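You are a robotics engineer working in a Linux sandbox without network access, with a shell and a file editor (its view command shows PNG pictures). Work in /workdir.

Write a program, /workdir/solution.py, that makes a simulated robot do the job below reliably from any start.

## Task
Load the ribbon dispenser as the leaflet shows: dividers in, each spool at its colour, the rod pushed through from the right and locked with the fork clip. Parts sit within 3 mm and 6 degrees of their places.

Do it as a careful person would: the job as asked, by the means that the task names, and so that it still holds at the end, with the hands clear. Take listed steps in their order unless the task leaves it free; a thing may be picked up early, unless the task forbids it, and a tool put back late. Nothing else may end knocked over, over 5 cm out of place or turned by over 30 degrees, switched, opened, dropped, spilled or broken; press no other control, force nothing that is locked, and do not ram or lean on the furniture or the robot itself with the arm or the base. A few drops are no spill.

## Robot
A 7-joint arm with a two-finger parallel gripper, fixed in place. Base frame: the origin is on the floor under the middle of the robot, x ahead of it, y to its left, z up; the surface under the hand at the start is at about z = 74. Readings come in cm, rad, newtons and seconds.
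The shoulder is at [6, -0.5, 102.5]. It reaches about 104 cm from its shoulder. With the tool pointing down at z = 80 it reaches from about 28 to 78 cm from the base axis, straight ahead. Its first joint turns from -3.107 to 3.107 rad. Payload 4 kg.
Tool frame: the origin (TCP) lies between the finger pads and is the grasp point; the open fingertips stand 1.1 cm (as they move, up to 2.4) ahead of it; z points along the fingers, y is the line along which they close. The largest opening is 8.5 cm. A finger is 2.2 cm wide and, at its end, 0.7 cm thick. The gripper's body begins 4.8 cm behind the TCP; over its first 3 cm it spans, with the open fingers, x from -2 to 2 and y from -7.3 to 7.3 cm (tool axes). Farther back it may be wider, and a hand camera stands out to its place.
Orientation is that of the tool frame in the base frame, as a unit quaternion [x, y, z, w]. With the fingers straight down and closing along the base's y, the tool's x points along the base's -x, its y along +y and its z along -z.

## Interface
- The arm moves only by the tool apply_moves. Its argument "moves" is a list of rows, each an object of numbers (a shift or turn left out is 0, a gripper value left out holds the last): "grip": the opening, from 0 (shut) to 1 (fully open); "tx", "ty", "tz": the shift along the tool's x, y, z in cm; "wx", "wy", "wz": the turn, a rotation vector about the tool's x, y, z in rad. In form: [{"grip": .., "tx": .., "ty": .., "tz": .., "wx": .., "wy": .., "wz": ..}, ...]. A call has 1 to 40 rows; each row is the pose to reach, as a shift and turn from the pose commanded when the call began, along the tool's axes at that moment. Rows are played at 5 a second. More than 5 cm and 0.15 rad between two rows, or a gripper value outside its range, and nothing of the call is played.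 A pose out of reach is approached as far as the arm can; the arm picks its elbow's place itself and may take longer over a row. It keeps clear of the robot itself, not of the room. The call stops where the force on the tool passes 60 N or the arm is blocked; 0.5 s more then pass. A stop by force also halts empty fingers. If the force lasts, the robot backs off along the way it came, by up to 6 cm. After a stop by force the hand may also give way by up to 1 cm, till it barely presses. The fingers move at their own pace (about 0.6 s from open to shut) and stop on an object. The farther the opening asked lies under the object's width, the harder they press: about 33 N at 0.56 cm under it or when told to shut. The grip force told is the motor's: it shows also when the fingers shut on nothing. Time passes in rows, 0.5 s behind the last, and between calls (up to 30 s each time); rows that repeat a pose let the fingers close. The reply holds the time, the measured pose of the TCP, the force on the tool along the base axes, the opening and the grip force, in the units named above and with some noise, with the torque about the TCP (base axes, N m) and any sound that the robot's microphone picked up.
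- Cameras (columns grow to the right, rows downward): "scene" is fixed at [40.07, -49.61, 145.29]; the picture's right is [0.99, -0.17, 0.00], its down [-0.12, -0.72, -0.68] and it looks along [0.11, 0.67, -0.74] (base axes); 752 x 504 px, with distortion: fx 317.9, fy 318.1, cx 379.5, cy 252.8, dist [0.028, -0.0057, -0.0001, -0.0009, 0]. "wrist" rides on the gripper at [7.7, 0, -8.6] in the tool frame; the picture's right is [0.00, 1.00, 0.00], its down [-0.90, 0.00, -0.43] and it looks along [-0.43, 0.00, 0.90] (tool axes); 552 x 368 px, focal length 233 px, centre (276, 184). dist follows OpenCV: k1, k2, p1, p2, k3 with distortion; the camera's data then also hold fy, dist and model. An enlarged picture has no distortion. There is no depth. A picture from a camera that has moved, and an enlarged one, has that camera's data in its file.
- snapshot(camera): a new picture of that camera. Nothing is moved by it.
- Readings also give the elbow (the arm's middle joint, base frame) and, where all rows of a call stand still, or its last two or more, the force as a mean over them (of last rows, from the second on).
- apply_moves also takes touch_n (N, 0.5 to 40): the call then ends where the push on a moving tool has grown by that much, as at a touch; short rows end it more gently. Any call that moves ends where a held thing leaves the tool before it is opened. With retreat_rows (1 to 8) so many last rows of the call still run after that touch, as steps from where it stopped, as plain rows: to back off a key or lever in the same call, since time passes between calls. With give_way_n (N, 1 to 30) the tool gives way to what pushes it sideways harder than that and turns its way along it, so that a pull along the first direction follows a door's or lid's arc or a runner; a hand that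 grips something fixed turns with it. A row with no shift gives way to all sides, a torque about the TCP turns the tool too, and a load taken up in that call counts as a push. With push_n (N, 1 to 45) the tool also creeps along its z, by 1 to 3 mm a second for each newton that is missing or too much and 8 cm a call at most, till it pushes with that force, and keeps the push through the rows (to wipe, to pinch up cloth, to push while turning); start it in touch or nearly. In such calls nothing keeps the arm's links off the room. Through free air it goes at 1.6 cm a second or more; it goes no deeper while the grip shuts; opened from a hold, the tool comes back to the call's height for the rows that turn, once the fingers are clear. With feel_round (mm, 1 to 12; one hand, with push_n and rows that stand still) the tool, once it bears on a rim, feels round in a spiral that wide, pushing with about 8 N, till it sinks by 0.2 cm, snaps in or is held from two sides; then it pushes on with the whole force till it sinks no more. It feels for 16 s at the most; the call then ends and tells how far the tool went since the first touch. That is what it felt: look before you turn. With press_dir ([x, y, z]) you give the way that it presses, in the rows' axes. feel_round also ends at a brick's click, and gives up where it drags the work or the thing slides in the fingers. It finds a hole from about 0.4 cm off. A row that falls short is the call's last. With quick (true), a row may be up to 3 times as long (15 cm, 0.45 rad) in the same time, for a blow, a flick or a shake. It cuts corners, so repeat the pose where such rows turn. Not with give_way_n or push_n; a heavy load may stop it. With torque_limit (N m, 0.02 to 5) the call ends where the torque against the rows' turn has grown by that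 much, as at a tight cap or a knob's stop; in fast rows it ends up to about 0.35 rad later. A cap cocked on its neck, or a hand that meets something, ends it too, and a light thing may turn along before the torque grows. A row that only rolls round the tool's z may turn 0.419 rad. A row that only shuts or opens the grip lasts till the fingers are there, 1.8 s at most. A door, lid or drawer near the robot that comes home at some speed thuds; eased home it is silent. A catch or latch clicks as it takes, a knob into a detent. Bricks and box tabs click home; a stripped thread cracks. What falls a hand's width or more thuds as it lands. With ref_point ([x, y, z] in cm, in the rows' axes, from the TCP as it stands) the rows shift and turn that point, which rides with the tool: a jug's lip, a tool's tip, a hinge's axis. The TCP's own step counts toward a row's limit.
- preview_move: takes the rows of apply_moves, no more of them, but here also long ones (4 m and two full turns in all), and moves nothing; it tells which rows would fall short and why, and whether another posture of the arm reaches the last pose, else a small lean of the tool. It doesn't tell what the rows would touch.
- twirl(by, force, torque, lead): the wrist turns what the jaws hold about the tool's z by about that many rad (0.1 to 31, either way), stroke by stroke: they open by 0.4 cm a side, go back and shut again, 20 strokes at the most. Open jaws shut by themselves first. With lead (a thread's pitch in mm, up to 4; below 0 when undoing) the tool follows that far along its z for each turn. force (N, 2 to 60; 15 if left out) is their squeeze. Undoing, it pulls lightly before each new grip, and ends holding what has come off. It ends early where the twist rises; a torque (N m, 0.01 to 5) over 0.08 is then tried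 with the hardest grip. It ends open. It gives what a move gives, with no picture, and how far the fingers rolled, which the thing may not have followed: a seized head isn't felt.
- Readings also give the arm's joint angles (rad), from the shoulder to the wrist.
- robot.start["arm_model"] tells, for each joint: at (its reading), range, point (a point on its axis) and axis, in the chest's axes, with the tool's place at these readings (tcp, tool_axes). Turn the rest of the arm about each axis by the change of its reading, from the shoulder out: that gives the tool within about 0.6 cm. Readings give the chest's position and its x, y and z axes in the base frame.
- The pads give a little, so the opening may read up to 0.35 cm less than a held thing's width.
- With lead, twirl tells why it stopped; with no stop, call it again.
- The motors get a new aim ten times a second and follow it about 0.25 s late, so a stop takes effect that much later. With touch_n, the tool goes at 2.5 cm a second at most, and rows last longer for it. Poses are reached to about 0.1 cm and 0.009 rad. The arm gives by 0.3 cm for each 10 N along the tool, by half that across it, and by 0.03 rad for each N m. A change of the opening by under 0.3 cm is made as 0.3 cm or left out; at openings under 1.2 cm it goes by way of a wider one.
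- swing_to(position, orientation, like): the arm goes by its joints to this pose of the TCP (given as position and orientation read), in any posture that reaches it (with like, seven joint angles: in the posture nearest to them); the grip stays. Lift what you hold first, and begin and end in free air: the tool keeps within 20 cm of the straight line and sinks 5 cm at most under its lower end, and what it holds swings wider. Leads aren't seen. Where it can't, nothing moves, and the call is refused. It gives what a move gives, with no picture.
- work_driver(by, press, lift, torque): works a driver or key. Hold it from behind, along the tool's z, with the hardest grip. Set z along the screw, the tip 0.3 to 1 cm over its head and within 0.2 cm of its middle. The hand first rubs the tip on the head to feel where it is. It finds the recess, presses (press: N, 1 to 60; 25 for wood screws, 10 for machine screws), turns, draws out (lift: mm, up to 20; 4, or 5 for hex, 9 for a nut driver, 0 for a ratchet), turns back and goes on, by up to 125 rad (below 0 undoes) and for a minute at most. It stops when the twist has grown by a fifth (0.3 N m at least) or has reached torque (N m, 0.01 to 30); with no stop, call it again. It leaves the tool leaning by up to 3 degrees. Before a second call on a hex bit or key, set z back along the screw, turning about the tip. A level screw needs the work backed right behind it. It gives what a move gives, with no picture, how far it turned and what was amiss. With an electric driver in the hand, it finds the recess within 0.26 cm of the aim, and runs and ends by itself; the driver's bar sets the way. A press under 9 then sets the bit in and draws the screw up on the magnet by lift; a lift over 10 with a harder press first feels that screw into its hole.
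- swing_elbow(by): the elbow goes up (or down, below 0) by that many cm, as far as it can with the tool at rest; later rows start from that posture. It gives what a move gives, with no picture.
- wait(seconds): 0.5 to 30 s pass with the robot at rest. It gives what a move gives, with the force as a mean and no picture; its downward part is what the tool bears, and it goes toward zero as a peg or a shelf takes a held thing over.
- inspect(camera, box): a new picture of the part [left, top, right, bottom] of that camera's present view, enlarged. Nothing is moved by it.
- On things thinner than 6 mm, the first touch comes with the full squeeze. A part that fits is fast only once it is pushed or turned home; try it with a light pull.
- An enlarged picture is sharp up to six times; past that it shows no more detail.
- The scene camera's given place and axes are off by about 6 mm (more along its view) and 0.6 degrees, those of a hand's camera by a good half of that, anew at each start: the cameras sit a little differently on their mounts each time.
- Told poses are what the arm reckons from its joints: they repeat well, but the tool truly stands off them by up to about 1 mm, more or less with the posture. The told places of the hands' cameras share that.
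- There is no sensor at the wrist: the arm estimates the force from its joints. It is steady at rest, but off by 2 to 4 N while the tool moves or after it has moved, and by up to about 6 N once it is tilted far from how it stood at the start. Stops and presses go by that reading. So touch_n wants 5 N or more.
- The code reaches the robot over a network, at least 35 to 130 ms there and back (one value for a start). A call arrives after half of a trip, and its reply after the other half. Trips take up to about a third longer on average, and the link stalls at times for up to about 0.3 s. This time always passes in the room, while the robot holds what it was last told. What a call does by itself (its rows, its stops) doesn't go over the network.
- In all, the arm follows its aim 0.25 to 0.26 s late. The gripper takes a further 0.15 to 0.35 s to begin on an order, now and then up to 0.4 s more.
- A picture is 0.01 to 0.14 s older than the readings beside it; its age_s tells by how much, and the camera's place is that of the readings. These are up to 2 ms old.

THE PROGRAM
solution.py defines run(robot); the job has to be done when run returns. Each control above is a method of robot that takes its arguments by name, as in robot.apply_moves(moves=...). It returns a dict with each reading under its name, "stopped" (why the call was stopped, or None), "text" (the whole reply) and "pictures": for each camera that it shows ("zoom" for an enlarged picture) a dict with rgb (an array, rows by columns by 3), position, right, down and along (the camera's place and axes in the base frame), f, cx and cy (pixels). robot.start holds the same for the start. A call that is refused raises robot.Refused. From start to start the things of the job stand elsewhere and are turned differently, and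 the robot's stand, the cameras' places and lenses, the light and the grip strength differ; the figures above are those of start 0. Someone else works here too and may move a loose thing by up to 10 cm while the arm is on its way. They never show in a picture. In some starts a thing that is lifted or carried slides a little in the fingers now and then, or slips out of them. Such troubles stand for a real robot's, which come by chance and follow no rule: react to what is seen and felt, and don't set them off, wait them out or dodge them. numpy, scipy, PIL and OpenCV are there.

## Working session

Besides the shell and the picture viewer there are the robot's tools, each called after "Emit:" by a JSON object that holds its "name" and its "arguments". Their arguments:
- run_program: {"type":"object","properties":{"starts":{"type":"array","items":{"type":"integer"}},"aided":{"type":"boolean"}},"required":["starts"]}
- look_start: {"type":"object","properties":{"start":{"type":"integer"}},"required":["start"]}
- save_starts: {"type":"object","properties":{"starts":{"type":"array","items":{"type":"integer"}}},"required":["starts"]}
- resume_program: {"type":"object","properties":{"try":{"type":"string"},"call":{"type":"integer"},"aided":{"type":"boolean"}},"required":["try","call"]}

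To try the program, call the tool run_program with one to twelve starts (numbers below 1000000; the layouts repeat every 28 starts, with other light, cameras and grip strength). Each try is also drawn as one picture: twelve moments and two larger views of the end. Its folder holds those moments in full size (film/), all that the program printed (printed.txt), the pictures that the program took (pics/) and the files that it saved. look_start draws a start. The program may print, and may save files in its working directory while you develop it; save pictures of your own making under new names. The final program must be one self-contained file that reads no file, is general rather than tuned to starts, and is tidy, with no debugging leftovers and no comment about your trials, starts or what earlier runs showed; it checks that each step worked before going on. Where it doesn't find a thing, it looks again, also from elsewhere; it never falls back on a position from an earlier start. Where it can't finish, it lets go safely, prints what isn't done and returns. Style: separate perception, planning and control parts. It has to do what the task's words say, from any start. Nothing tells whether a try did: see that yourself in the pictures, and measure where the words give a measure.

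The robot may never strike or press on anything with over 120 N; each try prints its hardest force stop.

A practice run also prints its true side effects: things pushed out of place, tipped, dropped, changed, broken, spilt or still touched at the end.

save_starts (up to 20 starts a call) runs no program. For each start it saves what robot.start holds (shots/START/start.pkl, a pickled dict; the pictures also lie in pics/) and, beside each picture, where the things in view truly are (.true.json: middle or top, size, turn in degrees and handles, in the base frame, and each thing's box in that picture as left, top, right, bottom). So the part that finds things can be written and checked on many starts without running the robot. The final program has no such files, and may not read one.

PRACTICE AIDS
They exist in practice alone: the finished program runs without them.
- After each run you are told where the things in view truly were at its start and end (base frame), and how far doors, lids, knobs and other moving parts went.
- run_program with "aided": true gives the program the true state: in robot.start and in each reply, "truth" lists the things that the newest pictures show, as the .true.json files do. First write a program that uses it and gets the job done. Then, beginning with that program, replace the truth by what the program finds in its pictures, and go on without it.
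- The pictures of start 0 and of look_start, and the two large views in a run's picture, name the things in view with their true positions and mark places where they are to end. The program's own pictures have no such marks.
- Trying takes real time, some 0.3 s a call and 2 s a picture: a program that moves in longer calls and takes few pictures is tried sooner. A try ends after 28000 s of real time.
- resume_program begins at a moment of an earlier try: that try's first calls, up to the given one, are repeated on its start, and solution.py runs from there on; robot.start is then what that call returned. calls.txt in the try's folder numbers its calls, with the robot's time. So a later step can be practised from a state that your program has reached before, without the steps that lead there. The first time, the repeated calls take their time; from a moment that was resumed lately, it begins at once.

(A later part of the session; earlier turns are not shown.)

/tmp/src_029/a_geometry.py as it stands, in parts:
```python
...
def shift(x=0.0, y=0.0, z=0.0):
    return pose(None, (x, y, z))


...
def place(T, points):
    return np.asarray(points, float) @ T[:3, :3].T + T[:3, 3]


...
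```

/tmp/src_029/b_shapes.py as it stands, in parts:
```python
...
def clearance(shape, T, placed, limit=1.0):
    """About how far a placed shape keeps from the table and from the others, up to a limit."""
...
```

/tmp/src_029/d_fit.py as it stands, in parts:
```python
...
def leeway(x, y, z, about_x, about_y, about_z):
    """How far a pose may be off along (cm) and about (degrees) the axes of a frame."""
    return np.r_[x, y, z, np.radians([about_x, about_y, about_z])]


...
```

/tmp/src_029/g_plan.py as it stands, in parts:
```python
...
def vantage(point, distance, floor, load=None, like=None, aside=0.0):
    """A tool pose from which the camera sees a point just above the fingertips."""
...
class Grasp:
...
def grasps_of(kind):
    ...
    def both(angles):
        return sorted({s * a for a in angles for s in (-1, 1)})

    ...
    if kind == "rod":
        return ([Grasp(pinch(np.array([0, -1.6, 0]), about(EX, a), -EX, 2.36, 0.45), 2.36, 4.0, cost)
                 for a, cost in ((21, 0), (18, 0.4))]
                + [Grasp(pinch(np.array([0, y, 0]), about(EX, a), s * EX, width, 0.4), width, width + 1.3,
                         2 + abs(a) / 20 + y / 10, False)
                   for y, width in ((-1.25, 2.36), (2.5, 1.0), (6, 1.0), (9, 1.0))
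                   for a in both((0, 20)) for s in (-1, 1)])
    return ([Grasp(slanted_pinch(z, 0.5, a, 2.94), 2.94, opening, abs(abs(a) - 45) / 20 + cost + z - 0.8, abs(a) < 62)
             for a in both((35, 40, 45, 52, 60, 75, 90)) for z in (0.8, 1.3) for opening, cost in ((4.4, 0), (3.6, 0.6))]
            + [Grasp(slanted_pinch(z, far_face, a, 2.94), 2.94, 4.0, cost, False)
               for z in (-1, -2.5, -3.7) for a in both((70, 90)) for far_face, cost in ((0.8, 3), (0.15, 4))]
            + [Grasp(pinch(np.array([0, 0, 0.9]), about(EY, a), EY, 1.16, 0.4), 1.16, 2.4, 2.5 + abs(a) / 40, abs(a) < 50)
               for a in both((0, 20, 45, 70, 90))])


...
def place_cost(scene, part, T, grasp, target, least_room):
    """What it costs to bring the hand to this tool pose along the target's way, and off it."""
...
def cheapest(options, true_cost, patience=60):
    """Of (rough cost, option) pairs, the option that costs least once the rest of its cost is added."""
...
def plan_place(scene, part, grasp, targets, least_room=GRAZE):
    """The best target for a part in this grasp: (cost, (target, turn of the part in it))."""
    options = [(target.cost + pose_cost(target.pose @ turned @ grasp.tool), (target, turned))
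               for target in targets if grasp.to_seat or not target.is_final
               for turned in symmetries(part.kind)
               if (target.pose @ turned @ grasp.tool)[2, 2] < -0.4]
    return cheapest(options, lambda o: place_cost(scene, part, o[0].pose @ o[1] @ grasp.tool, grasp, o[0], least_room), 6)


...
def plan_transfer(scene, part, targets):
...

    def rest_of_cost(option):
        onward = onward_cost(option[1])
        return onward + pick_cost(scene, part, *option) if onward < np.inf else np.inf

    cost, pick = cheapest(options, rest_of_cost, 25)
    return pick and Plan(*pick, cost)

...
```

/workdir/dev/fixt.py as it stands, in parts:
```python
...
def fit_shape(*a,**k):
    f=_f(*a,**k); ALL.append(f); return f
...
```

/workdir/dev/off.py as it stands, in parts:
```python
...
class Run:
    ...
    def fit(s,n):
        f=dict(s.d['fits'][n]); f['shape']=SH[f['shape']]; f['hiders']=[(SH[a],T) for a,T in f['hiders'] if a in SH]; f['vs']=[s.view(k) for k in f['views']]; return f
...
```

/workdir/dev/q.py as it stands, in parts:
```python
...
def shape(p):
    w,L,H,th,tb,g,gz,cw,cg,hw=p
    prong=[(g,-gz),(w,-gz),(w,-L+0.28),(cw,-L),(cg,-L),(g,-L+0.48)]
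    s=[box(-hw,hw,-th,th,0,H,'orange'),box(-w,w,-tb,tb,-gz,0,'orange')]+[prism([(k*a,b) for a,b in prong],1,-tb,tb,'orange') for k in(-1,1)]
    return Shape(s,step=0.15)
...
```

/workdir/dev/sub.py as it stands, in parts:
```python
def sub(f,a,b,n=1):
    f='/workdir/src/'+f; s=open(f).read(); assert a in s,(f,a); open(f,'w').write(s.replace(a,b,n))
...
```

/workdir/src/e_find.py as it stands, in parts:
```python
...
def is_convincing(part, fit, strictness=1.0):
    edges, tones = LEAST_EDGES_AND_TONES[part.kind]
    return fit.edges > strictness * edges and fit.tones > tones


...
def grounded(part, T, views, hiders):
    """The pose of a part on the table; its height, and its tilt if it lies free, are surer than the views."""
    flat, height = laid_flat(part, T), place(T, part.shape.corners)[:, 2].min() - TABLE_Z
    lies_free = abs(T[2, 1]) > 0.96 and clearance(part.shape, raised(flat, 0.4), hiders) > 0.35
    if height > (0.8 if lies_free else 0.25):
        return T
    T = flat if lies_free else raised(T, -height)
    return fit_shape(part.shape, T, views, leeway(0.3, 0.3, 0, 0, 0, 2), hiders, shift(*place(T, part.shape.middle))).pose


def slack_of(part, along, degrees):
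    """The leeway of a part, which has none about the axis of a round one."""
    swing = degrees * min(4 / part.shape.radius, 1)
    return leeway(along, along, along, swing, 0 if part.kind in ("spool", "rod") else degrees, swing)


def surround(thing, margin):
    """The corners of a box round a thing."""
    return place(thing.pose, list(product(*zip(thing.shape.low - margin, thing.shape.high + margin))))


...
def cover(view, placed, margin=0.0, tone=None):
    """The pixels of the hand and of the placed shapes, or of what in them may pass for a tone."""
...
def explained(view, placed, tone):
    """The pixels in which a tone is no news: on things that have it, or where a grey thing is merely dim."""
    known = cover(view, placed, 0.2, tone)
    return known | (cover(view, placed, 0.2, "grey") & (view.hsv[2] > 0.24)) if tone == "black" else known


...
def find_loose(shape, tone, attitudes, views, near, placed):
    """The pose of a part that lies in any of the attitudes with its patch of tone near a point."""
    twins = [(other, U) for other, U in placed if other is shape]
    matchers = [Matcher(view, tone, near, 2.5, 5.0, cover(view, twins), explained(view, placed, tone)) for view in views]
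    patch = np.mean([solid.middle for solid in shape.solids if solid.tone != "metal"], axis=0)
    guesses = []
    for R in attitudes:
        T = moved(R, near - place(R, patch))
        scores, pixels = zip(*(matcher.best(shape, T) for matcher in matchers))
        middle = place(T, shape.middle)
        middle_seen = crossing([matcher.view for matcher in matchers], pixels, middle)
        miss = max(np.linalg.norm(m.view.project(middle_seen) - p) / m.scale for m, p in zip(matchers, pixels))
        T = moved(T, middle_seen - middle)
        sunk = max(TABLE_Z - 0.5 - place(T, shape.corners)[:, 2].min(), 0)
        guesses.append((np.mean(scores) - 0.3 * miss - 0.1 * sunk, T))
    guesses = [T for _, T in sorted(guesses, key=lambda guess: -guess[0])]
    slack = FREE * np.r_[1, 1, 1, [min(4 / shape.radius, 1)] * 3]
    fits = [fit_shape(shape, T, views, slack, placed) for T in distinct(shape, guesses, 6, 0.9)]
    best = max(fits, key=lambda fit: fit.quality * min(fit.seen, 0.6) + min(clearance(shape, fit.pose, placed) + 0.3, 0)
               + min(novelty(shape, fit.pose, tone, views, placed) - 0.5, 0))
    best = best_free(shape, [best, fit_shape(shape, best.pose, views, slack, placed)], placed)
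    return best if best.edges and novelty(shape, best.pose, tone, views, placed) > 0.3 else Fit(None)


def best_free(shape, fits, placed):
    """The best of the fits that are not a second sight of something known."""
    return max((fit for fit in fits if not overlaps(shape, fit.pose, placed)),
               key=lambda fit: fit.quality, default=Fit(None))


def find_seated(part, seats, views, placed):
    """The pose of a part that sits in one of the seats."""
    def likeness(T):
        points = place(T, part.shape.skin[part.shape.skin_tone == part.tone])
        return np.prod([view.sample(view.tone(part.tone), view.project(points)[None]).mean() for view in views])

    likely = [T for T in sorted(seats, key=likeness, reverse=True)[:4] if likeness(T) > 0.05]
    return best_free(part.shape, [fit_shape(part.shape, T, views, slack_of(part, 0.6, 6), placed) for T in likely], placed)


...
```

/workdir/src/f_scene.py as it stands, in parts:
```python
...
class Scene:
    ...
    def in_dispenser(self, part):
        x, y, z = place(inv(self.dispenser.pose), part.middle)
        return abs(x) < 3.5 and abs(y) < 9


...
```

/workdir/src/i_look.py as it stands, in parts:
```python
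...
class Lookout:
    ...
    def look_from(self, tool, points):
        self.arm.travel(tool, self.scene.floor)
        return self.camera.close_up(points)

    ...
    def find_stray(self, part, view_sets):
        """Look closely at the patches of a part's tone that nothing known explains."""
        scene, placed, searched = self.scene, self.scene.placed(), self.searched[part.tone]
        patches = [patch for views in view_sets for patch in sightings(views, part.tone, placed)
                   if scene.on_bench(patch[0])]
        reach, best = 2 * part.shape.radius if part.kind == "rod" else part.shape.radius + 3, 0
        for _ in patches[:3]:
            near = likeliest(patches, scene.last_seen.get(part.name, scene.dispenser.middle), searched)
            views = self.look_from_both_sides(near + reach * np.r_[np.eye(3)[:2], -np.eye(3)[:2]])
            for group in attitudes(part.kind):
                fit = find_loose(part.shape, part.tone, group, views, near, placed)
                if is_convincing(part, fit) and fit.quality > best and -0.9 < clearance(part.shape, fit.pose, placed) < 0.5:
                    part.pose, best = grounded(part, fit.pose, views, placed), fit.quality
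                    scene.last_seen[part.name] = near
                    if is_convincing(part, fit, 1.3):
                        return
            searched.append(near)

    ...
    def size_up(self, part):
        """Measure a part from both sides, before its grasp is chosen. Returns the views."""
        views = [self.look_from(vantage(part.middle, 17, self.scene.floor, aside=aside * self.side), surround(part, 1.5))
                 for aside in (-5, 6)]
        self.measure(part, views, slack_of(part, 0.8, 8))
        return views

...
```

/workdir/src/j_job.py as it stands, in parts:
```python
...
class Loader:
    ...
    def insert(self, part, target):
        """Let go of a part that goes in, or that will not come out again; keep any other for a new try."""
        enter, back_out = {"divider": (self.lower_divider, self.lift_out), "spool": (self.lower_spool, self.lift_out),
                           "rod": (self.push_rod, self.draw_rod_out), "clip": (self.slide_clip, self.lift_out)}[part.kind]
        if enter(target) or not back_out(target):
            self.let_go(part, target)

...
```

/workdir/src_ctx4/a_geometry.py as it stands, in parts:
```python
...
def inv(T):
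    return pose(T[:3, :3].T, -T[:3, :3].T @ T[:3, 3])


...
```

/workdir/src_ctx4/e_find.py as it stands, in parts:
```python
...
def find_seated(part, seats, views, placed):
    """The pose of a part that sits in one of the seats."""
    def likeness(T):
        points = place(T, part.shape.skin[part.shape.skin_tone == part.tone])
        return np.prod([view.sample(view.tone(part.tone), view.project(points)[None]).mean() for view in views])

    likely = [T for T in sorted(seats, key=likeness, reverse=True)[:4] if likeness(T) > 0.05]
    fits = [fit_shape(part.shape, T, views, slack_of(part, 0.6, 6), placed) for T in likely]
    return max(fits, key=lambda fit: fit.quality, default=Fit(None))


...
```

```bash
cd /workdir && python3 - <<'E'
exec(open('dev/sub.py').read())
sub('e_find.py',"    return fit_shape(part.shape, T, views, leeway(0.3, 0.3, 0, 0, 0, 2), hiders, shift(*place(T, part.shape.middle))).pose",
"    level_frame = shift(*place(T, part.shape.middle))\n    return fit_shape(part.shape, T, views, leeway(0.3, 0.3, 0, 0, 0, 2), hiders, level_frame).pose")
sub('e_find.py',"cover(view, twins), explained(view, placed, tone)) for view in views]","cover(view, twins), explained(view, placed, tone))\n                for view in views]")
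sub('e_find.py',"    return best_free(part.shape, [fit_shape(part.shape, T, views, slack_of(part, 0.6, 6), placed) for T in likely], placed)",
"    fits = [fit_shape(part.shape, T, views, slack_of(part, 0.6, 6), placed) for T in likely]\n    return best_free(part.shape, fits, placed)")
sub('g_plan.py',"for z in (0.8, 1.3) for opening, cost in ((4.4, 0), (3.6, 0.6))]","for z in (0.8, 1.3)\n             for opening, cost in ((4.4, 0), (3.6, 0.6))]")
sub('g_plan.py',"1.16, 2.4, 2.5 + abs(a) / 40, abs(a) < 50)\n               for a in both((0, 20, 45, 70, 90))])","1.16, 2.4,\n                     2.5 + abs(a) / 40, abs(a) < 50) for a in both((0, 20, 45, 70, 90))])")
sub('g_plan.py',"    return cheapest(options, lambda o: place_cost(scene, part, o[0].pose @ o[1] @ grasp.tool, grasp, o[0], least_room), 6)",
"""
    def rest_of_cost(option):
        target, turned = option
        return place_cost(scene, part, target.pose @ turned @ grasp.tool, grasp, target, least_room)

    return cheapest(options, rest_of_cost, 6)""")
sub('i_look.py',"                if is_convincing(part, fit) and fit.quality > best and -0.9 < clearance(part.shape, fit.pose, placed) < 0.5:",
"                if (is_convincing(part, fit) and fit.quality > best\n                        and -0.9 < clearance(part.shape, fit.pose, placed) < 0.5):")
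sub('i_look.py',"""        views = [self.look_from(vantage(part.middle, 17, self.scene.floor, aside=aside * self.side), surround(part, 1.5))
                 for aside in (-5, 6)]
""","""        tools = [vantage(part.middle, 17, self.scene.floor, aside=aside * self.side) for aside in (-5, 6)]
        views = [self.look_from(tool, surround(part, 1.5)) for tool in tools]
""")
sub('j_job.py',"""        enter, back_out = {"divider": (self.lower_divider, self.lift_out), "spool": (self.lower_spool, self.lift_out),
                           "rod": (self.push_rod, self.draw_rod_out), "clip": (self.slide_clip, self.lift_out)}[part.kind]
""","""        enter = {"divider": self.lower_divider, "spool": self.lower_spool,
                 "rod": self.push_rod, "clip": self.slide_clip}[part.kind]
        back_out = self.draw_rod_out if part is self.scene.rod else self.lift_out
""")
sub('f_scene.py',"x, y, z = place(inv(self.dispenser.pose), part.middle)","x, y, _ = place(inv(self.dispenser.pose), part.middle)")
E
awk 'length>120{print FILENAME": "FNR}' src/*.py; python3 dev/lay.py 0 1 2>&1 | tail -5; python3 mk.py
```

```text
0 rod c0.0 L21 s0.0>in36d s0.0 | cli c0.5 L40 s0.6>in36d s0.0
1 rod c0.0 L21 s0.0>in23d s0.0 | cli c0.5 L40 s0.6>in36d s0.0
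```

Emit:
{"name": "run_program", "arguments": {"starts": [130,203,205,207,210,211,212,215,3341,4568,7010,91243]}}

```text
start 130: the program ran to its end; ended at 558 s after 316 calls; force stops 0; side effects: none; picture: runs/030_start130/film.png
truly, at the start (base frame, cm): white ribbon dispenser middle [59.2, 23.1, 76.9], turned -89.0 degrees; red ribbon spool middle [42.3, 23.7, 77.1], turned -178.0 degrees; yellow ribbon spool middle [41.8, 39.9, 77.1], turned -178.0 degrees; green ribbon spool middle [42.5, 18.3, 77.1], turned -178.0 degrees; blue ribbon spool middle [41.9, 34.5, 77.1], turned -178.0 degrees; pink ribbon spool middle [42.1, 29.1, 77.1], turned -178.0 degrees; black divider middle [72.4, 25.8, 77.3], turned -90.0 degrees; black divider middle [72.4, 21.3, 77.3], turned -90.0 degrees; black divider middle [72.4, 16.8, 77.3], turned -90.0 degrees; black divider middle [72.4, 12.3, 77.3], turned -90.0 degrees; orange fork clip middle [55.4, 41.8, 74.5], turned 58.0 degrees; spindle rod middle [52.4, 0.8, 76.5], turned 36.0 degrees; spool rest middle [42.1, 29.1, 74.6], turned -88.0 degrees; rod rest middle [51.8, 1.7, 75.4], turned -54.0 degrees; divider rest middle [72.4, 21.3, 74.9], turned -90.0 degrees
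truly, at the end (base frame, cm): white ribbon dispenser middle [59.2, 23.1, 76.9], turned -89.0 degrees; red ribbon spool middle [59.1, 28.7, 78.0], turned -179.0 degrees; yellow ribbon spool middle [59.2, 25.9, 78.0], turned -179.0 degrees; green ribbon spool middle [59.2, 23.1, 78.0], turned 1.0 degrees; blue ribbon spool middle [59.3, 20.2, 78.0], turned 1.0 degrees; pink ribbon spool middle [59.3, 17.2, 78.0], turned 1.0 degrees; black divider middle [59.3, 18.6, 78.2], turned -89.0 degrees; black divider middle [59.2, 27.2, 78.2], turned -89.0 degrees; black divider middle [59.3, 24.4, 78.2], turned -89.0 degrees; black divider middle [59.3, 21.5, 78.2], turned -89.0 degrees; orange fork clip middle [59.1, 30.8, 78.7], turned 91.0 degrees; spindle rod middle [59.3, 22.7, 78.0], turned -179.0 degrees; divider rest middle [72.4, 21.3, 74.9], turned -90.0 degrees; leaflet middle [89.1, 21.7, 87.3], turned -90.0 degrees; spool rest middle [42.1, 29.1, 74.6], turned -88.0 degrees; rod rest middle [51.8, 1.7, 75.4], turned -54.0 degrees
part slipped out of the fingers. | The dispenser is loaded and locked.

start 203: the program ran to its end; ended at 519 s after 299 calls; force stops 0; side effects: none; picture: runs/030_start203/film.png
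truly, at the start (base frame, cm): white ribbon dispenser middle [66.8, -1.9, 76.9], turned -97.0 degrees; red ribbon spool middle [52.0, 4.5, 77.1], turned 179.0 degrees; yellow ribbon spool middle [52.4, 20.7, 77.1], turned 179.0 degrees; green ribbon spool middle [51.9, -0.9, 77.1], turned 179.0 degrees; blue ribbon spool middle [52.2, 15.3, 77.1], turned 179.0 degrees; pink ribbon spool middle [52.1, 9.9, 77.1], turned 179.0 degrees; black divider middle [78.6, 7.5, 77.3], turned -90.0 degrees; black divider middle [78.6, 3.0, 77.3], turned -90.0 degrees; black divider middle [78.6, -1.5, 77.3], turned -90.0 degrees; black divider middle [78.6, -6.0, 77.3], turned -90.0 degrees; orange fork clip middle [65.3, 15.3, 74.5], turned -24.0 degrees; spindle rod middle [49.1, -15.5, 76.5], turned 7.0 degrees; spool rest middle [52.1, 9.9, 74.6], turned -91.0 degrees
truly, at the end (base frame, cm): white ribbon dispenser middle [66.8, -1.9, 76.9], turned -97.0 degrees; red ribbon spool middle [67.5, 3.5, 78.0], turned 173.0 degrees; yellow ribbon spool middle [67.1, 0.7, 78.0], turned -7.0 degrees; green ribbon spool middle [66.8, -2.1, 78.0], turned 174.0 degrees; blue ribbon spool middle [66.5, -4.8, 78.0], turned -7.0 degrees; pink ribbon spool middle [66.1, -7.7, 78.0], turned 173.0 degrees; black divider middle [66.3, -6.4, 78.2], turned -96.0 degrees; black divider middle [66.6, -3.5, 78.2], turned -97.0 degrees; black divider middle [67.0, -0.7, 78.2], turned -97.0 degrees; black divider middle [67.3, 2.1, 78.2], turned -97.0 degrees; orange fork clip middle [67.7, 5.8, 78.7], turned 84.0 degrees; spindle rod middle [66.7, -2.4, 78.0], turned -7.0 degrees; spool rest middle [52.1, 9.9, 74.6], turned -91.0 degrees; divider rest middle [78.6, 3.0, 74.9], turned -90.0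 degrees; rod rest middle [49.0, -14.4, 75.4], turned -84.0 degrees; leaflet middle [93.7, -0.6, 87.3], turned -91.0 degrees
The dispenser is loaded and locked.

start 205: the program ran to its end; ended at 534 s after 305 calls; force stops 0; side effects: none; picture: runs/030_start205/film.png
truly, at the start (base frame, cm): white ribbon dispenser middle [61.4, -7.3, 76.9], turned -78.0 degrees; red ribbon spool middle [47.7, 0.1, 77.1], turned -163.0 degrees; yellow ribbon spool middle [43.1, 15.6, 77.1], turned -163.0 degrees; green ribbon spool middle [49.2, -5.1, 77.1], turned -163.0 degrees; blue ribbon spool middle [44.6, 10.4, 77.1], turned -163.0 degrees; pink ribbon spool middle [46.1, 5.2, 77.1], turned -163.0 degrees; black divider middle [73.6, 2.5, 77.3], turned -90.0 degrees; black divider middle [73.6, -2.0, 77.3], turned -90.0 degrees; black divider middle [73.6, -6.5, 77.3], turned -90.0 degrees; black divider middle [73.6, -11.0, 77.3], turned -90.0 degrees; orange fork clip middle [67.3, 17.6, 74.5], turned -89.0 degrees; spindle rod middle [53.3, -30.5, 76.5], turned -27.0 degrees; rod rest middle [53.8, -29.5, 75.4], turned -117.0 degrees; white shelf bar middle [49.8, -53.8, 74.8], turned -90.0 degrees; white shelf bar middle [57.3, -53.8, 74.8], turned -90.0 degrees; white shelf bar middle [64.8, -53.8, 74.8], turned -90.0 degrees
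truly, at the end (base frame, cm): white ribbon dispenser middle [59.8, -1.5, 76.9], turned -78.0 degrees; red ribbon spool middle [58.6, 4.0, 78.0], turned -168.0 degrees; yellow ribbon spool middle [59.3, 1.2, 78.0], turned 12.0 degrees; green ribbon spool middle [59.9, -1.6, 78.0], turned 12.0 degrees; blue ribbon spool middle [60.5, -4.4, 78.0], turned 12.0 degrees; pink ribbon spool middle [61.1, -7.1, 78.0], turned -168.0 degrees; black divider middle [59.0, 2.5, 78.2], turned -78.0 degrees; black divider middle [59.5, -0.3, 78.2], turned -78.0 degrees; black divider middle [60.2, -3.1, 78.2], turned -78.0 degrees; black divider middle [60.7, -5.9, 78.2], turned -78.0 degrees; orange fork clip middle [58.2, 6.2, 78.7], turned -78.0 degrees; spindle rod middle [59.9, -2.0, 78.0], turned 12.0 degrees; spool rest middle [46.1, 5.2, 74.6], turned -73.0 degrees; divider rest middle [73.6, -2.0, 74.9], turned -90.0 degrees; leaflet middle [88.2, -7.0, 87.3], turned -90.0 degrees
dispenser is not where it was. | The dispenser is loaded and locked.

start 207: the program ran to its end; ended at 507 s after 295 calls; force stops 0; side effects: none; picture: runs/030_start207/film.png
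truly, at the start (base frame, cm): white ribbon dispenser middle [60.5, -10.2, 76.9], turned -88.0 degrees; red ribbon spool middle [42.8, -17.5, 77.1], turned 180.0 degrees; yellow ribbon spool middle [42.9, -1.3, 77.1], turned 180.0 degrees; green ribbon spool middle [42.8, -22.9, 77.1], turned 180.0 degrees; blue ribbon spool middle [42.9, -6.7, 77.1], turned 180.0 degrees; pink ribbon spool middle [42.8, -12.1, 77.1], turned 180.0 degrees; black divider middle [73.6, -2.5, 77.3], turned -90.0 degrees; black divider middle [73.6, -7.0, 77.3], turned -90.0 degrees; black divider middle [73.6, -11.5, 77.3], turned -90.0 degrees; black divider middle [73.6, -16.0, 77.3], turned -90.0 degrees; orange fork clip middle [62.0, 6.5, 74.5], turned -112.0 degrees; spindle rod middle [56.5, -34.8, 76.5], turned -28.0 degrees; spool rest middle [42.8, -12.1, 74.6], turned -90.0 degrees
truly, at the end (base frame, cm): white ribbon dispenser middle [60.4, -10.2, 76.9], turned -88.0 degrees; red ribbon spool middle [60.3, -4.6, 78.0], turned 2.0 degrees; yellow ribbon spool middle [60.4, -7.4, 78.0], turned 2.0 degrees; green ribbon spool middle [60.5, -10.3, 78.0], turned 2.0 degrees; blue ribbon spool middle [60.6, -13.1, 78.0], turned -178.0 degrees; pink ribbon spool middle [60.6, -16.2, 78.0], turned -178.0 degrees; black divider middle [60.5, -11.8, 78.2], turned -88.0 degrees; black divider middle [60.6, -14.7, 78.2], turned -89.0 degrees; black divider middle [60.4, -9.0, 78.2], turned -88.0 degrees; black divider middle [60.3, -6.1, 78.2], turned -88.0 degrees; orange fork clip middle [60.2, -2.5, 78.7], turned 92.0 degrees; spindle rod middle [60.5, -10.7, 78.0], turned 2.0 degrees; divider rest middle [73.6, -7.0, 74.9], turned -90.0 degrees; leaflet middle [88.2,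 -12.0, 87.3], turned -90.0 degrees; spool rest middle [42.8, -12.1, 74.6], turned -90.0 degrees; rod rest middle [57.0, -33.6, 75.4], turned -118.0 degrees
The dispenser is loaded and locked.

start 210: the program ran to its end; ended at 453 s after 277 calls; force stops 0; side effects: none; picture: runs/030_start210/film.png
truly, at the start (base frame, cm): white ribbon dispenser middle [63.2, -9.2, 76.9], turned -90.0 degrees; red ribbon spool middle [47.6, -10.4, 77.1], turned 161.0 degrees; yellow ribbon spool middle [52.8, 5.0, 77.1], turned 161.0 degrees; green ribbon spool middle [45.9, -15.5, 77.1], turned 161.0 degrees; blue ribbon spool middle [51.1, -0.1, 77.1], turned 161.0 degrees; pink ribbon spool middle [49.3, -5.2, 77.1], turned 161.0 degrees; black divider middle [73.5, -3.7, 77.3], turned -90.0 degrees; black divider middle [73.5, -8.2, 77.3], turned -90.0 degrees; black divider middle [73.5, -12.7, 77.3], turned -90.0 degrees; black divider middle [73.5, -17.2, 77.3], turned -90.0 degrees; orange fork clip middle [69.6, 10.3, 74.5], turned -159.0 degrees; spindle rod middle [58.5, -32.3, 76.5], turned -29.0 degrees; spool rest middle [49.3, -5.2, 74.6], turned -109.0 degrees; divider rest middle [73.5, -8.2, 74.9], turned -90.0 degrees; rod rest middle [59.1, -31.4, 75.4], turned -119.0 degrees; leaflet middle [88.2, -12.0, 87.3], turned -90.0 degrees
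truly, at the end (base frame, cm): white ribbon dispenser middle [63.2, -9.2, 76.9], turned -90.0 degrees; red ribbon spool middle [63.1, -3.6, 78.0], turned -179.0 degrees; yellow ribbon spool middle [63.2, -6.6, 78.0], turned 1.0 degrees; green ribbon spool middle [63.2, -9.4, 78.0], turned 0.0 degrees; blue ribbon spool middle [63.2, -12.3, 78.0], turned 1.0 degrees; pink ribbon spool middle [63.2, -15.1, 78.0], turned 1.0 degrees; black divider middle [63.2, -10.9, 78.2], turned -90.0 degrees; black divider middle [63.2, -8.0, 78.2], turned -90.0 degrees; black divider middle [63.2, -13.7, 78.2], turned -90.0 degrees; black divider middle [63.1, -5.2, 78.2], turned -90.0 degrees; orange fork clip middle [63.1, -1.5, 78.7], turned -90.0 degrees; spindle rod middle [63.2, -9.7, 78.0], turned 0.0 degrees; spool rest middle [49.3, -5.2, 74.6], turned -109.0 degrees; divider rest middle [73.5, -8.2, 74.9], turned -90.0 degrees; leaflet middle [88.2, -12.0, 87.3], turned -90.0 degrees; rod rest middle [59.5, -27.2, 75.4], turned -116.0 degrees
The dispenser is loaded and locked.

start 211: the program ran to its end; ended at 452 s after 277 calls; force stops 0; side effects: none; picture: runs/030_start211/film.png
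truly, at the start (base frame, cm): white ribbon dispenser middle [60.1, 4.6, 76.9], turned -85.0 degrees; red ribbon spool middle [43.6, 5.3, 77.1], turned 173.0 degrees; yellow ribbon spool middle [45.5, 21.3, 77.1], turned 173.0 degrees; green ribbon spool middle [43.0, -0.1, 77.1], turned 173.0 degrees; blue ribbon spool middle [44.8, 16.0, 77.1], turned 173.0 degrees; pink ribbon spool middle [44.2, 10.6, 77.1], turned 173.0 degrees; black divider middle [71.1, 10.3, 77.3], turned -90.0 degrees; black divider middle [71.1, 5.8, 77.3], turned -90.0 degrees; black divider middle [71.1, 1.3, 77.3], turned -90.0 degrees; black divider middle [71.1, -3.2, 77.3], turned -90.0 degrees; orange fork clip middle [57.7, 20.3, 74.5], turned -23.0 degrees; spindle rod middle [52.4, -21.1, 76.5], turned -14.0 degrees; rod rest middle [52.7, -20.1, 75.4], turned -104.0 degrees; white shelf bar middle [49.8, -43.8, 74.8], turned -90.0 degrees; white shelf bar middle [57.3, -43.8, 74.8], turned -90.0 degrees; pink header card middle [73.1, -43.8, 81.3], turned -90.0 degrees
truly, at the end (base frame, cm): white ribbon dispenser middle [60.1, 4.7, 76.9], turned -85.0 degrees; red ribbon spool middle [59.6, 10.2, 78.0], turned 5.0 degrees; yellow ribbon spool middle [60.0, 7.4, 78.0], turned -175.0 degrees; green ribbon spool middle [60.2, 4.4, 78.0], turned -174.0 degrees; blue ribbon spool middle [60.5, 1.5, 78.0], turned -175.0 degrees; pink ribbon spool middle [60.7, -1.3, 78.0], turned -174.0 degrees; black divider middle [60.6, 0.2, 78.2], turned -85.0 degrees; black divider middle [59.8, 8.7, 78.2], turned -85.0 degrees; black divider middle [60.0, 5.9, 78.2], turned -85.0 degrees; black divider middle [60.3, 3.1, 78.2], turned -84.0 degrees; orange fork clip middle [59.4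, 12.4, 78.7], turned 95.0 degrees; spindle rod middle [60.2, 4.2, 78.0], turned 5.0 degrees; spool rest middle [44.2, 10.6, 74.6], turned -97.0 degrees; divider rest middle [71.1, 5.8, 74.9], turned -90.0 degrees; rod rest middle [52.7, -20.0, 75.4], turned -104.0 degrees; leaflet middle [88.2, 3.0, 87.3], turned -90.0 degrees
The dispenser is loaded and locked.

start 212: the program ran to its end; ended at 461 s after 278 calls; force stops 0; side effects: none; picture: runs/030_start212/film.png
truly, at the start (base frame, cm): white ribbon dispenser middle [61.5, -4.1, 76.9], turned -95.0 degrees; red ribbon spool middle [45.5, 0.4, 77.1], turned -177.0 degrees; yellow ribbon spool middle [44.6, 16.6, 77.1], turned -177.0 degrees; green ribbon spool middle [45.8, -5.0, 77.1], turned -177.0 degrees; blue ribbon spool middle [44.9, 11.2, 77.1], turned -177.0 degrees; pink ribbon spool middle [45.2, 5.8, 77.1], turned -177.0 degrees; black divider middle [73.6, 2.5, 77.3], turned -90.0 degrees; black divider middle [73.6, -2.0, 77.3], turned -90.0 degrees; black divider middle [73.6, -6.5, 77.3], turned -90.0 degrees; black divider middle [73.6, -11.0, 77.3], turned -90.0 degrees; orange fork clip middle [57.4, 16.1, 74.5], turned 48.0 degrees; spindle rod middle [50.4, -30.2, 76.5], turned 25.0 degrees; rod rest middle [50.0, -29.1, 75.4], turned -65.0 degrees
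truly, at the end (base frame, cm): white ribbon dispenser middle [61.5, -4.1, 76.9], turned -95.0 degrees; red ribbon spool middle [62.0, 1.4, 78.0], turned 175.0 degrees; yellow ribbon spool middle [61.8, -1.5, 78.0], turned 175.0 degrees; green ribbon spool middle [61.4, -4.4, 78.0], turned 175.0 degrees; blue ribbon spool middle [61.2, -7.2, 78.0], turned 174.0 degrees; pink ribbon spool middle [60.9, -10.0, 78.0], turned 174.0 degrees; black divider middle [61.1, -8.6, 78.2], turned -96.0 degrees; black divider middle [61.9, -0.1, 78.2], turned -95.0 degrees; black divider middle [61.4, -5.8, 78.2], turned -96.0 degrees; black divider middle [61.6, -2.9, 78.2], turned -95.0 degrees; orange fork clip middle [62.2, 3.6, 78.7], turned 85.0 degrees; spindle rod middle [61.4, -4.6, 78.0], turned -6.0 degrees; spool rest middle [45.2, 5.8, 74.6], turned -87.0 degrees; divider rest middle [73.6, -2.0, 74.9], turned -90.0 degrees; rod rest middle [50.0, -29.2, 75.4], turned -65.0 degrees; leaflet middle [88.6, -7.1, 87.3], turned -90.0 degrees
The dispenser is loaded and locked.

start 215: the program ran to its end; ended at 572 s after 336 calls; force stops 0; side effects: none; picture: runs/030_start215/film.png
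truly, at the start (base frame, cm): white ribbon dispenser middle [61.8, 3.7, 76.9], turned -96.0 degrees; red ribbon spool middle [42.5, 3.4, 77.1], turned 166.0 degrees; yellow ribbon spool middle [46.3, 19.1, 77.1], turned 166.0 degrees; green ribbon spool middle [41.2, -1.8, 77.1], turned 166.0 degrees; blue ribbon spool middle [45.0, 13.9, 77.1], turned 166.0 degrees; pink ribbon spool middle [43.7, 8.6, 77.1], turned 166.0 degrees; black divider middle [73.6, 7.5, 77.3], turned -90.0 degrees; black divider middle [73.6, 3.0, 77.3], turned -90.0 degrees; black divider middle [73.6, -1.5, 77.3], turned -90.0 degrees; black divider middle [73.6, -6.0, 77.3], turned -90.0 degrees; orange fork clip middle [68.0, 20.3, 74.5], turned 170.0 degrees; spindle rod middle [58.8, -21.1, 76.5], turned 14.0 degrees; spool rest middle [43.7, 8.6, 74.6], turned -104.0 degrees; divider rest middle [73.6, 3.0, 74.9], turned -90.0 degrees
truly, at the end (base frame, cm): white ribbon dispenser middle [61.8, 3.7, 76.9], turned -96.0 degrees; red ribbon spool middle [62.3, 9.1, 78.0], turned -6.0 degrees; yellow ribbon spool middle [62.1, 6.3, 78.0], turned 174.0 degrees; green ribbon spool middle [61.8, 3.5, 78.0], turned 174.0 degrees; blue ribbon spool middle [61.5, 0.8, 78.0], turned -5.0 degrees; pink ribbon spool middle [61.3, -2.2, 78.0], turned 174.0 degrees; black divider middle [61.3, -0.7, 78.2], turned -96.0 degrees; black divider middle [61.6, 2.1, 78.2], turned -96.0 degrees; black divider middle [62.2, 7.8, 78.2], turned -96.0 degrees; black divider middle [61.9, 4.9, 78.2], turned -96.0 degrees; orange fork clip middle [62.5, 11.4, 78.7], turned 84.0 degrees; spindle rod middle [61.7, 3.2, 78.0], turned 174.0 degrees; rod rest middle [58.6, -20.0, 75.4], turned -76.0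 degrees; divider rest middle [73.6, 3.0, 74.9], turned -90.0 degrees; spool rest middle [43.7, 8.6, 74.6], turned -104.0 degrees; leaflet middle [88.2, -2.0, 87.3], turned -90.0 degrees
part slipped out of the fingers. | clip is not where it should be. | The dispenser is loaded and locked.

start 3341: the program ran to its end; ended at 476 s after 277 calls; force stops 0; side effects: none; picture: runs/030_start3341/film.png
truly, at the start (base frame, cm): white ribbon dispenser middle [61.4, -7.3, 76.9], turned -78.0 degrees; red ribbon spool middle [47.7, 0.1, 77.1], turned -163.0 degrees; yellow ribbon spool middle [43.1, 15.6, 77.1], turned -163.0 degrees; green ribbon spool middle [49.2, -5.1, 77.1], turned -163.0 degrees; blue ribbon spool middle [44.6, 10.4, 77.1], turned -163.0 degrees; pink ribbon spool middle [46.1, 5.2, 77.1], turned -163.0 degrees; black divider middle [73.6, 2.5, 77.3], turned -90.0 degrees; black divider middle [73.6, -2.0, 77.3], turned -90.0 degrees; black divider middle [73.6, -6.5, 77.3], turned -90.0 degrees; black divider middle [73.6, -11.0, 77.3], turned -90.0 degrees; orange fork clip middle [67.3, 17.6, 74.5], turned -89.0 degrees; spindle rod middle [53.3, -30.5, 76.5], turned -27.0 degrees; spool rest middle [46.1, 5.2, 74.6], turned -73.0 degrees; rod rest middle [53.8, -29.5, 75.4], turned -117.0 degrees; divider rest middle [73.6, -2.0, 74.9], turned -90.0 degrees; leaflet middle [88.2, -7.0, 87.3], turned -90.0 degrees
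truly, at the end (base frame, cm): white ribbon dispenser middle [61.4, -7.2, 76.9], turned -78.0 degrees; red ribbon spool middle [60.1, -1.8, 78.0], turned 11.0 degrees; yellow ribbon spool middle [60.7, -4.6, 78.0], turned -169.0 degrees; green ribbon spool middle [61.4, -7.5, 78.0], turned -168.0 degrees; blue ribbon spool middle [62.0, -10.3, 78.0], turned -168.0 degrees; pink ribbon spool middle [62.6, -12.9, 78.0], turned -167.0 degrees; black divider middle [61.1, -6.1, 78.2], turned -78.0 degrees; black divider middle [61.7, -8.9, 78.2], turned -78.0 degrees; black divider middle [60.5, -3.3, 78.2], turned -78.0 degrees; black divider middle [62.3, -11.6, 78.2], turned -78.0 degrees; orange fork clip middle [59.8, 0.4, 78.7], turned -78.0 degrees; spindle rod middle [61.5, -7.7, 78.0], turned 12.0 degrees; spool rest middle [46.1, 5.2, 74.6], turned -73.0 degrees; divider rest middle [73.6, -2.0, 74.9], turned -90.0 degrees; leaflet middle [88.2, -7.0, 87.3], turned -90.0 degrees; rod rest middle [53.8, -29.5, 75.4], turned -117.0 degrees
The dispenser is loaded and locked.

start 4568: the program ran to its end; ended at 467 s after 277 calls; force stops 0; side effects: none; picture: runs/030_start4568/film.png
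truly, at the start (base frame, cm): white ribbon dispenser middle [59.8, -17.5, 76.9], turned -93.0 degrees; red ribbon spool middle [50.2, -4.2, 77.1], turned -177.0 degrees; yellow ribbon spool middle [49.3, 11.9, 77.1], turned -177.0 degrees; green ribbon spool middle [50.5, -9.6, 77.1], turned -177.0 degrees; blue ribbon spool middle [49.6, 6.6, 77.1], turned -177.0 degrees; pink ribbon spool middle [49.9, 1.2, 77.1], turned -177.0 degrees; black divider middle [73.6, -7.5, 77.3], turned -90.0 degrees; black divider middle [73.6, -12.0, 77.3], turned -90.0 degrees; black divider middle [73.6, -16.5, 77.3], turned -90.0 degrees; black divider middle [73.6, -21.0, 77.3], turned -90.0 degrees; orange fork clip middle [65.5, -0.8, 74.5], turned 115.0 degrees; spindle rod middle [48.0, -29.5, 76.5], turned -11.0 degrees; blue sweet roll middle [40.8, 47.0, 77.8], turned -90.0 degrees; pink sweet roll middle [49.8, 47.0, 77.8], turned -90.0 degrees; yellow sweet roll middle [40.8, 53.0, 77.8], turned -90.0 degrees; green sweet roll middle [49.8, 53.0, 77.8], turned -90.0 degrees
truly, at the end (base frame, cm): white ribbon dispenser middle [59.8, -17.4, 76.9], turned -93.0 degrees; red ribbon spool middle [60.2, -12.0, 78.0], turned 177.0 degrees; yellow ribbon spool middle [60.0, -14.8, 78.0], turned 176.0 degrees; green ribbon spool middle [59.8, -17.7, 78.0], turned 177.0 degrees; blue ribbon spool middle [59.6, -20.5, 78.0], turned 177.0 degrees; pink ribbon spool middle [59.5, -23.5, 78.0], turned 177.0 degrees; black divider middle [59.6, -21.9, 78.2], turned -93.0 degrees; black divider middle [59.7, -19.1, 78.2], turned -93.0 degrees; black divider middle [59.9, -16.3, 78.2], turned -93.0 degrees; black divider middle [59.9, -13.4, 78.2], turned -93.0 degrees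; orange fork clip middle [60.2, -9.7, 78.7], turned -93.0 degrees; spindle rod middle [59.7, -17.9, 78.0], turned -3.0 degrees; spool rest middle [49.9, 1.2, 74.6], turned -87.0 degrees; divider rest middle [73.6, -12.0, 74.9], turned -90.0 degrees; rod rest middle [48.2, -28.4, 75.4], turned -102.0 degrees; leaflet middle [88.2, -17.0, 87.3], turned -90.0 degrees
The dispenser is loaded and locked.

start 7010: the program ran to its end; ended at 495 s after 295 calls; force stops 0; side effects: none; picture: runs/030_start7010/film.png
truly, at the start (base frame, cm): white ribbon dispenser middle [60.9, -8.4, 76.9], turned -91.0 degrees; red ribbon spool middle [48.4, -4.8, 77.1], turned 175.0 degrees; yellow ribbon spool middle [49.9, 11.3, 77.1], turned 175.0 degrees; green ribbon spool middle [47.9, -10.2, 77.1], turned 175.0 degrees; blue ribbon spool middle [49.4, 5.9, 77.1], turned 175.0 degrees; pink ribbon spool middle [48.9, 0.5, 77.1], turned 175.0 degrees; black divider middle [71.7, -4.9, 77.3], turned -92.0 degrees; black divider middle [71.5, -9.4, 77.3], turned -92.0 degrees; black divider middle [71.3, -13.9, 77.3], turned -92.0 degrees; black divider middle [71.1, -18.4, 77.3], turned -92.0 degrees; orange fork clip middle [65.2, 14.9, 74.5], turned -8.0 degrees; spindle rod middle [44.5, -24.7, 76.5], turned 26.0 degrees; rod rest middle [44.0, -23.7, 75.4], turned -64.0 degrees; spool rest middle [48.9, 0.5, 74.6], turned -95.0 degrees; divider rest middle [71.5, -9.4, 74.9], turned -92.0 degrees; leaflet middle [88.7, -6.6, 87.3], turned -89.0 degrees
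truly, at the end (base frame, cm): white ribbon dispenser middle [60.9, -8.4, 76.9], turned -91.0 degrees; red ribbon spool middle [61.0, -2.9, 78.0], turned -3.0 degrees; yellow ribbon spool middle [60.9, -5.6, 78.0], turned -2.0 degrees; green ribbon spool middle [60.9, -8.5, 78.0], turned 179.0 degrees; blue ribbon spool middle [60.8, -11.5, 78.0], turned 179.0 degrees; pink ribbon spool middle [60.8, -14.4, 78.0], turned 178.0 degrees; black divider middle [61.0, -4.3, 78.2], turned -92.0 degrees; black divider middle [60.9, -10.1, 78.2], turned -91.0 degrees; black divider middle [60.8, -12.9, 78.2], turned -92.0 degrees; black divider middle [60.9, -7.2, 78.2], turned -91.0 degrees; orange fork clip middle [61.1, -0.7, 78.7], turned 89.0 degrees; spindle rod middle [60.9, -8.9, 78.0], turned -1.0 degrees; spool rest middle [48.9, 0.5, 74.6], turned -95.0 degrees; divider rest middle [71.5, -9.4, 74.9], turned -92.0 degrees; rod rest middle [44.0, -23.7, 75.4], turned -64.0 degrees; leaflet middle [88.7, -6.6, 87.3], turned -89.0 degrees
The dispenser is loaded and locked.

start 91243: the program ran to its end; ended at 493 s after 305 calls; force stops 0; side effects: none; picture: runs/030_start91243/film.png
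truly, at the start (base frame, cm): white ribbon dispenser middle [61.8, 3.7, 76.9], turned -96.0 degrees; red ribbon spool middle [42.5, 3.4, 77.1], turned 166.0 degrees; yellow ribbon spool middle [46.3, 19.1, 77.1], turned 166.0 degrees; green ribbon spool middle [41.2, -1.8, 77.1], turned 166.0 degrees; blue ribbon spool middle [45.0, 13.9, 77.1], turned 166.0 degrees; pink ribbon spool middle [43.7, 8.6, 77.1], turned 166.0 degrees; black divider middle [73.6, 7.5, 77.3], turned -90.0 degrees; black divider middle [73.6, 3.0, 77.3], turned -90.0 degrees; black divider middle [73.6, -1.5, 77.3], turned -90.0 degrees; black divider middle [73.6, -6.0, 77.3], turned -90.0 degrees; orange fork clip middle [68.0, 20.3, 74.5], turned 170.0 degrees; spindle rod middle [58.8, -21.1, 76.5], turned 14.0 degrees; spool rest middle [43.7, 8.6, 74.6], turned -104.0 degrees; divider rest middle [73.6, 3.0, 74.9], turned -90.0 degrees
truly, at the end (base frame, cm): white ribbon dispenser middle [54.0, -0.4, 76.9], turned -95.0 degrees; red ribbon spool middle [54.5, 5.1, 78.0], turned -5.0 degrees; yellow ribbon spool middle [54.3, 2.3, 78.0], turned 175.0 degrees; green ribbon spool middle [54.1, -0.5, 78.0], turned -5.0 degrees; blue ribbon spool middle [53.8, -3.3, 78.0], turned -5.0 degrees; pink ribbon spool middle [53.6, -6.3, 78.0], turned 175.0 degrees; black divider middle [54.4, 3.6, 78.2], turned -95.0 degrees; black divider middle [54.2, 0.8, 78.2], turned -95.0 degrees; black divider middle [53.9, -2.1, 78.2], turned -95.0 degrees; black divider middle [53.6, -4.9, 78.2], turned -95.0 degrees; orange fork clip middle [54.7, 7.3, 78.7], turned 85.0 degrees; spindle rod middle [54.0, -0.9, 78.0], turned 175.0 degrees; spool rest middle [43.7, 8.6, 74.6], turned -104.0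 degrees; divider rest middle [73.6, 3.0, 74.9], turned -90.0 degrees; rod rest middle [58.6, -20.0, 75.4], turned -76.0 degrees; leaflet middle [88.2, -2.0, 87.3], turned -90.0 degrees
dispenser is not where it was. | The dispenser is loaded and locked.
```

```bash
cd /workdir && grep -nE "rod|SOUND|SETBACK" runs/030_start210/log.txt | head -40; sed -n '/pick .* rod/,$p' runs/030_start210/log.txt | grep -E "glide|plan|let_go|pick|put"; ls runs/030_start210 runs/030_start210/film; grep -nE "SETBACK|^pick|^put|let_go|glide" runs/030_start215/log.txt | tail -24
```

```text
6:   find_fixture rod_rest #70 [59.21 -30.64 73.98 | 0.0 0.0 150.6] e0.56 t0.85 s0.96
32:   fit#123 look_over rod_rest [11, 12] d [-0.24 0.14 -0.06 | 0.0 0.0 0.2] e0.35 t0.84 s1.00
33:   find_seated rod #126 [54.86 -38.87 76.37 | -0.0 0.0 -29.0] e0.61 t0.92 s0.42
34:   fit#127 look_over rod_rest [11, 12] d [0.01 -0.00 -0.06 | 0.0 0.0 0.3] e0.36 t0.93 s0.68
186:pick @227 t361 rod
187:   fit#245 measure rod [82, 83] d [0.04 -0.02 0.06 | -0.1 0.0 -0.1] e0.65 t0.93 s1.00
188:   fit#246 measure rod [83] d [0.00 0.01 0.01 | 0.0 -0.0 0.0] e0.62 t0.93 s1.00
190:   fit#247 measure rod [82, 83, 84] d [-0.01 0.01 0.01 | 0.0 0.0 0.0] e0.64 t0.93 s1.00
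191:   fit#248 measure rod [84] d [-0.03 -0.05 0.07 | -0.0 0.0 0.0] e0.70 t0.95 s1.00
192:   fit#249 measure_held rod [85] d [0.07 0.03 -0.10 | -0.0 -0.2 -0.2] e0.72 t0.99 s1.00
193:   fit#250 fit_held_rod rod [85] d [0.01 0.00 -0.01 | -0.0 0.0 0.0] e0.72 t0.99 s1.00
194:   fit#251 fit_held_rod rod [85] d [0.00 0.00 -0.00 | -0.0 0.0 0.0] e0.72 t0.99 s1.00
195:put @238 t379 rod
196:   fit#252 measure_held rod [86, 87] d [0.02 -0.01 -0.03 | -0.0 0.1 -0.0] e0.78 t0.97 s0.50
197:   fit#253 fit_held_rod rod [86, 87] d [0.00 -0.00 -0.00 | -0.0 0.0 0.0] e0.78 t0.97 s0.50
198:   fit#254 fit_held_rod rod [86, 87] d [0.00 0.00 0.00 | -0.0 -0.0 0.0] e0.78 t0.97 s0.50
204:   fit#257 measure rod [88, 89] d [0.00 0.19 -0.02 | 0.0 -0.0 0.0] e0.59 t0.97 s0.79
205:   fit#258 measure rod [89] d [0.01 -0.02 -0.05 | 0.0 0.0 0.0] e0.50 t0.98 s0.60
pick @227 t361 rod
   plan w2.4 o4.0 c0.0 tool [53.76 -40.90 78.2 lean 21 cost 2.1 cpu 0.3
put @238 t379 rod
   glide @245 touch off [ 0.03 -3.96  0.05] F [1.6, -2.2, 0.1] 
   glide @246 touch off [ 0.01 -0.78  0.01] F [0.8, -3.2, 1.7] 
let_go @246 t404 lean 29 left [0.00 -0.25 0.00 | -0.4 -0.3 -0.2]
pick @252 t413 clip
   plan w2.9 o4.4 c0.0 tool [66.75 9.13 76.64  lean 40 cost 4.3 cpu 0.8
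put @263 t430 clip
   glide @270 touch off [0.03 0.73 0.08] F [-1.2, -4.8, 5.1] 
   glide @271 touch off [0.   0.04 0.8 ] F [-1.8, -3.2, 5.1] 
let_go @271 t446 lean 49 left [-0.01 0.12 0.09 | 8.5 0.2 -0.1]
runs/030_start210:
calls.txt
dev.pkl
film
film.png
log.txt
pics
printed.txt
solution.py

runs/030_start210/film:
00_0s.png
01_42s.png
02_61s.png
03_86s.png
04_115s.png
05_138s.png
06_172s.png
07_203s.png
08_258s.png
09_319s.png
10_376s.png
11_453s.png
158:put @188 t315 yellow spool
161:   glide @194 touch off [0.   0.04 0.73] F [-0.5, 2.8, 0.0] 
162:let_go @194 t326 lean 0 left [0.05 0.04 -0.01 | -0.0 0.1 -0.4]
166:pick @198 t330 green spool
173:put @209 t350 green spool
176:   glide @215 touch off [-0.02  0.02  0.76] F [-0.7, 2.5, 0.3] 
177:let_go @215 t361 lean 0 left [-0.01 -0.01 -0.00 | 0.1 0.3 0.1]
181:pick @219 t365 blue spool
188:put @230 t384 blue spool
191:   glide @236 touch off [-0.03 -0.02  0.84] F [-0.2, 2.1, -0.2] 
192:let_go @236 t398 lean 0 left [-0.00 -0.09 0.00 | 0.1 -0.0 0.3]
196:pick @240 t403 pink spool
203:put @251 t421 pink spool
206:   glide @257 touch off [0.03 0.01 0.81] F [-0.5, 2.8, -0.3] 
207:let_go @257 t436 lean 0 left [-0.03 -0.01 -0.02 | 0.0 -0.0 0.0]
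219:pick @265 t446 rod
228:put @276 t463 rod
233:let_go @284 t486 lean 21 left [-0.07 -0.18 -0.00 | -0.4 -0.0 -0.2]
237:pick @290 t495 clip
244:put @301 t512 clip
247:   glide @308 touch off [0.04 0.34 0.01] F [-1.3, 2.2, -0.1] 
248:   glide @309 touch off [-0.01  0.03  0.83] F [-1.0, 1.4, 1.3] 
249:let_go @309 t529 lean 51 left [0.04 -0.12 0.08 | -5.7 0.0 0.2]
253:SETBACK @313 the clip is not where it should be
```

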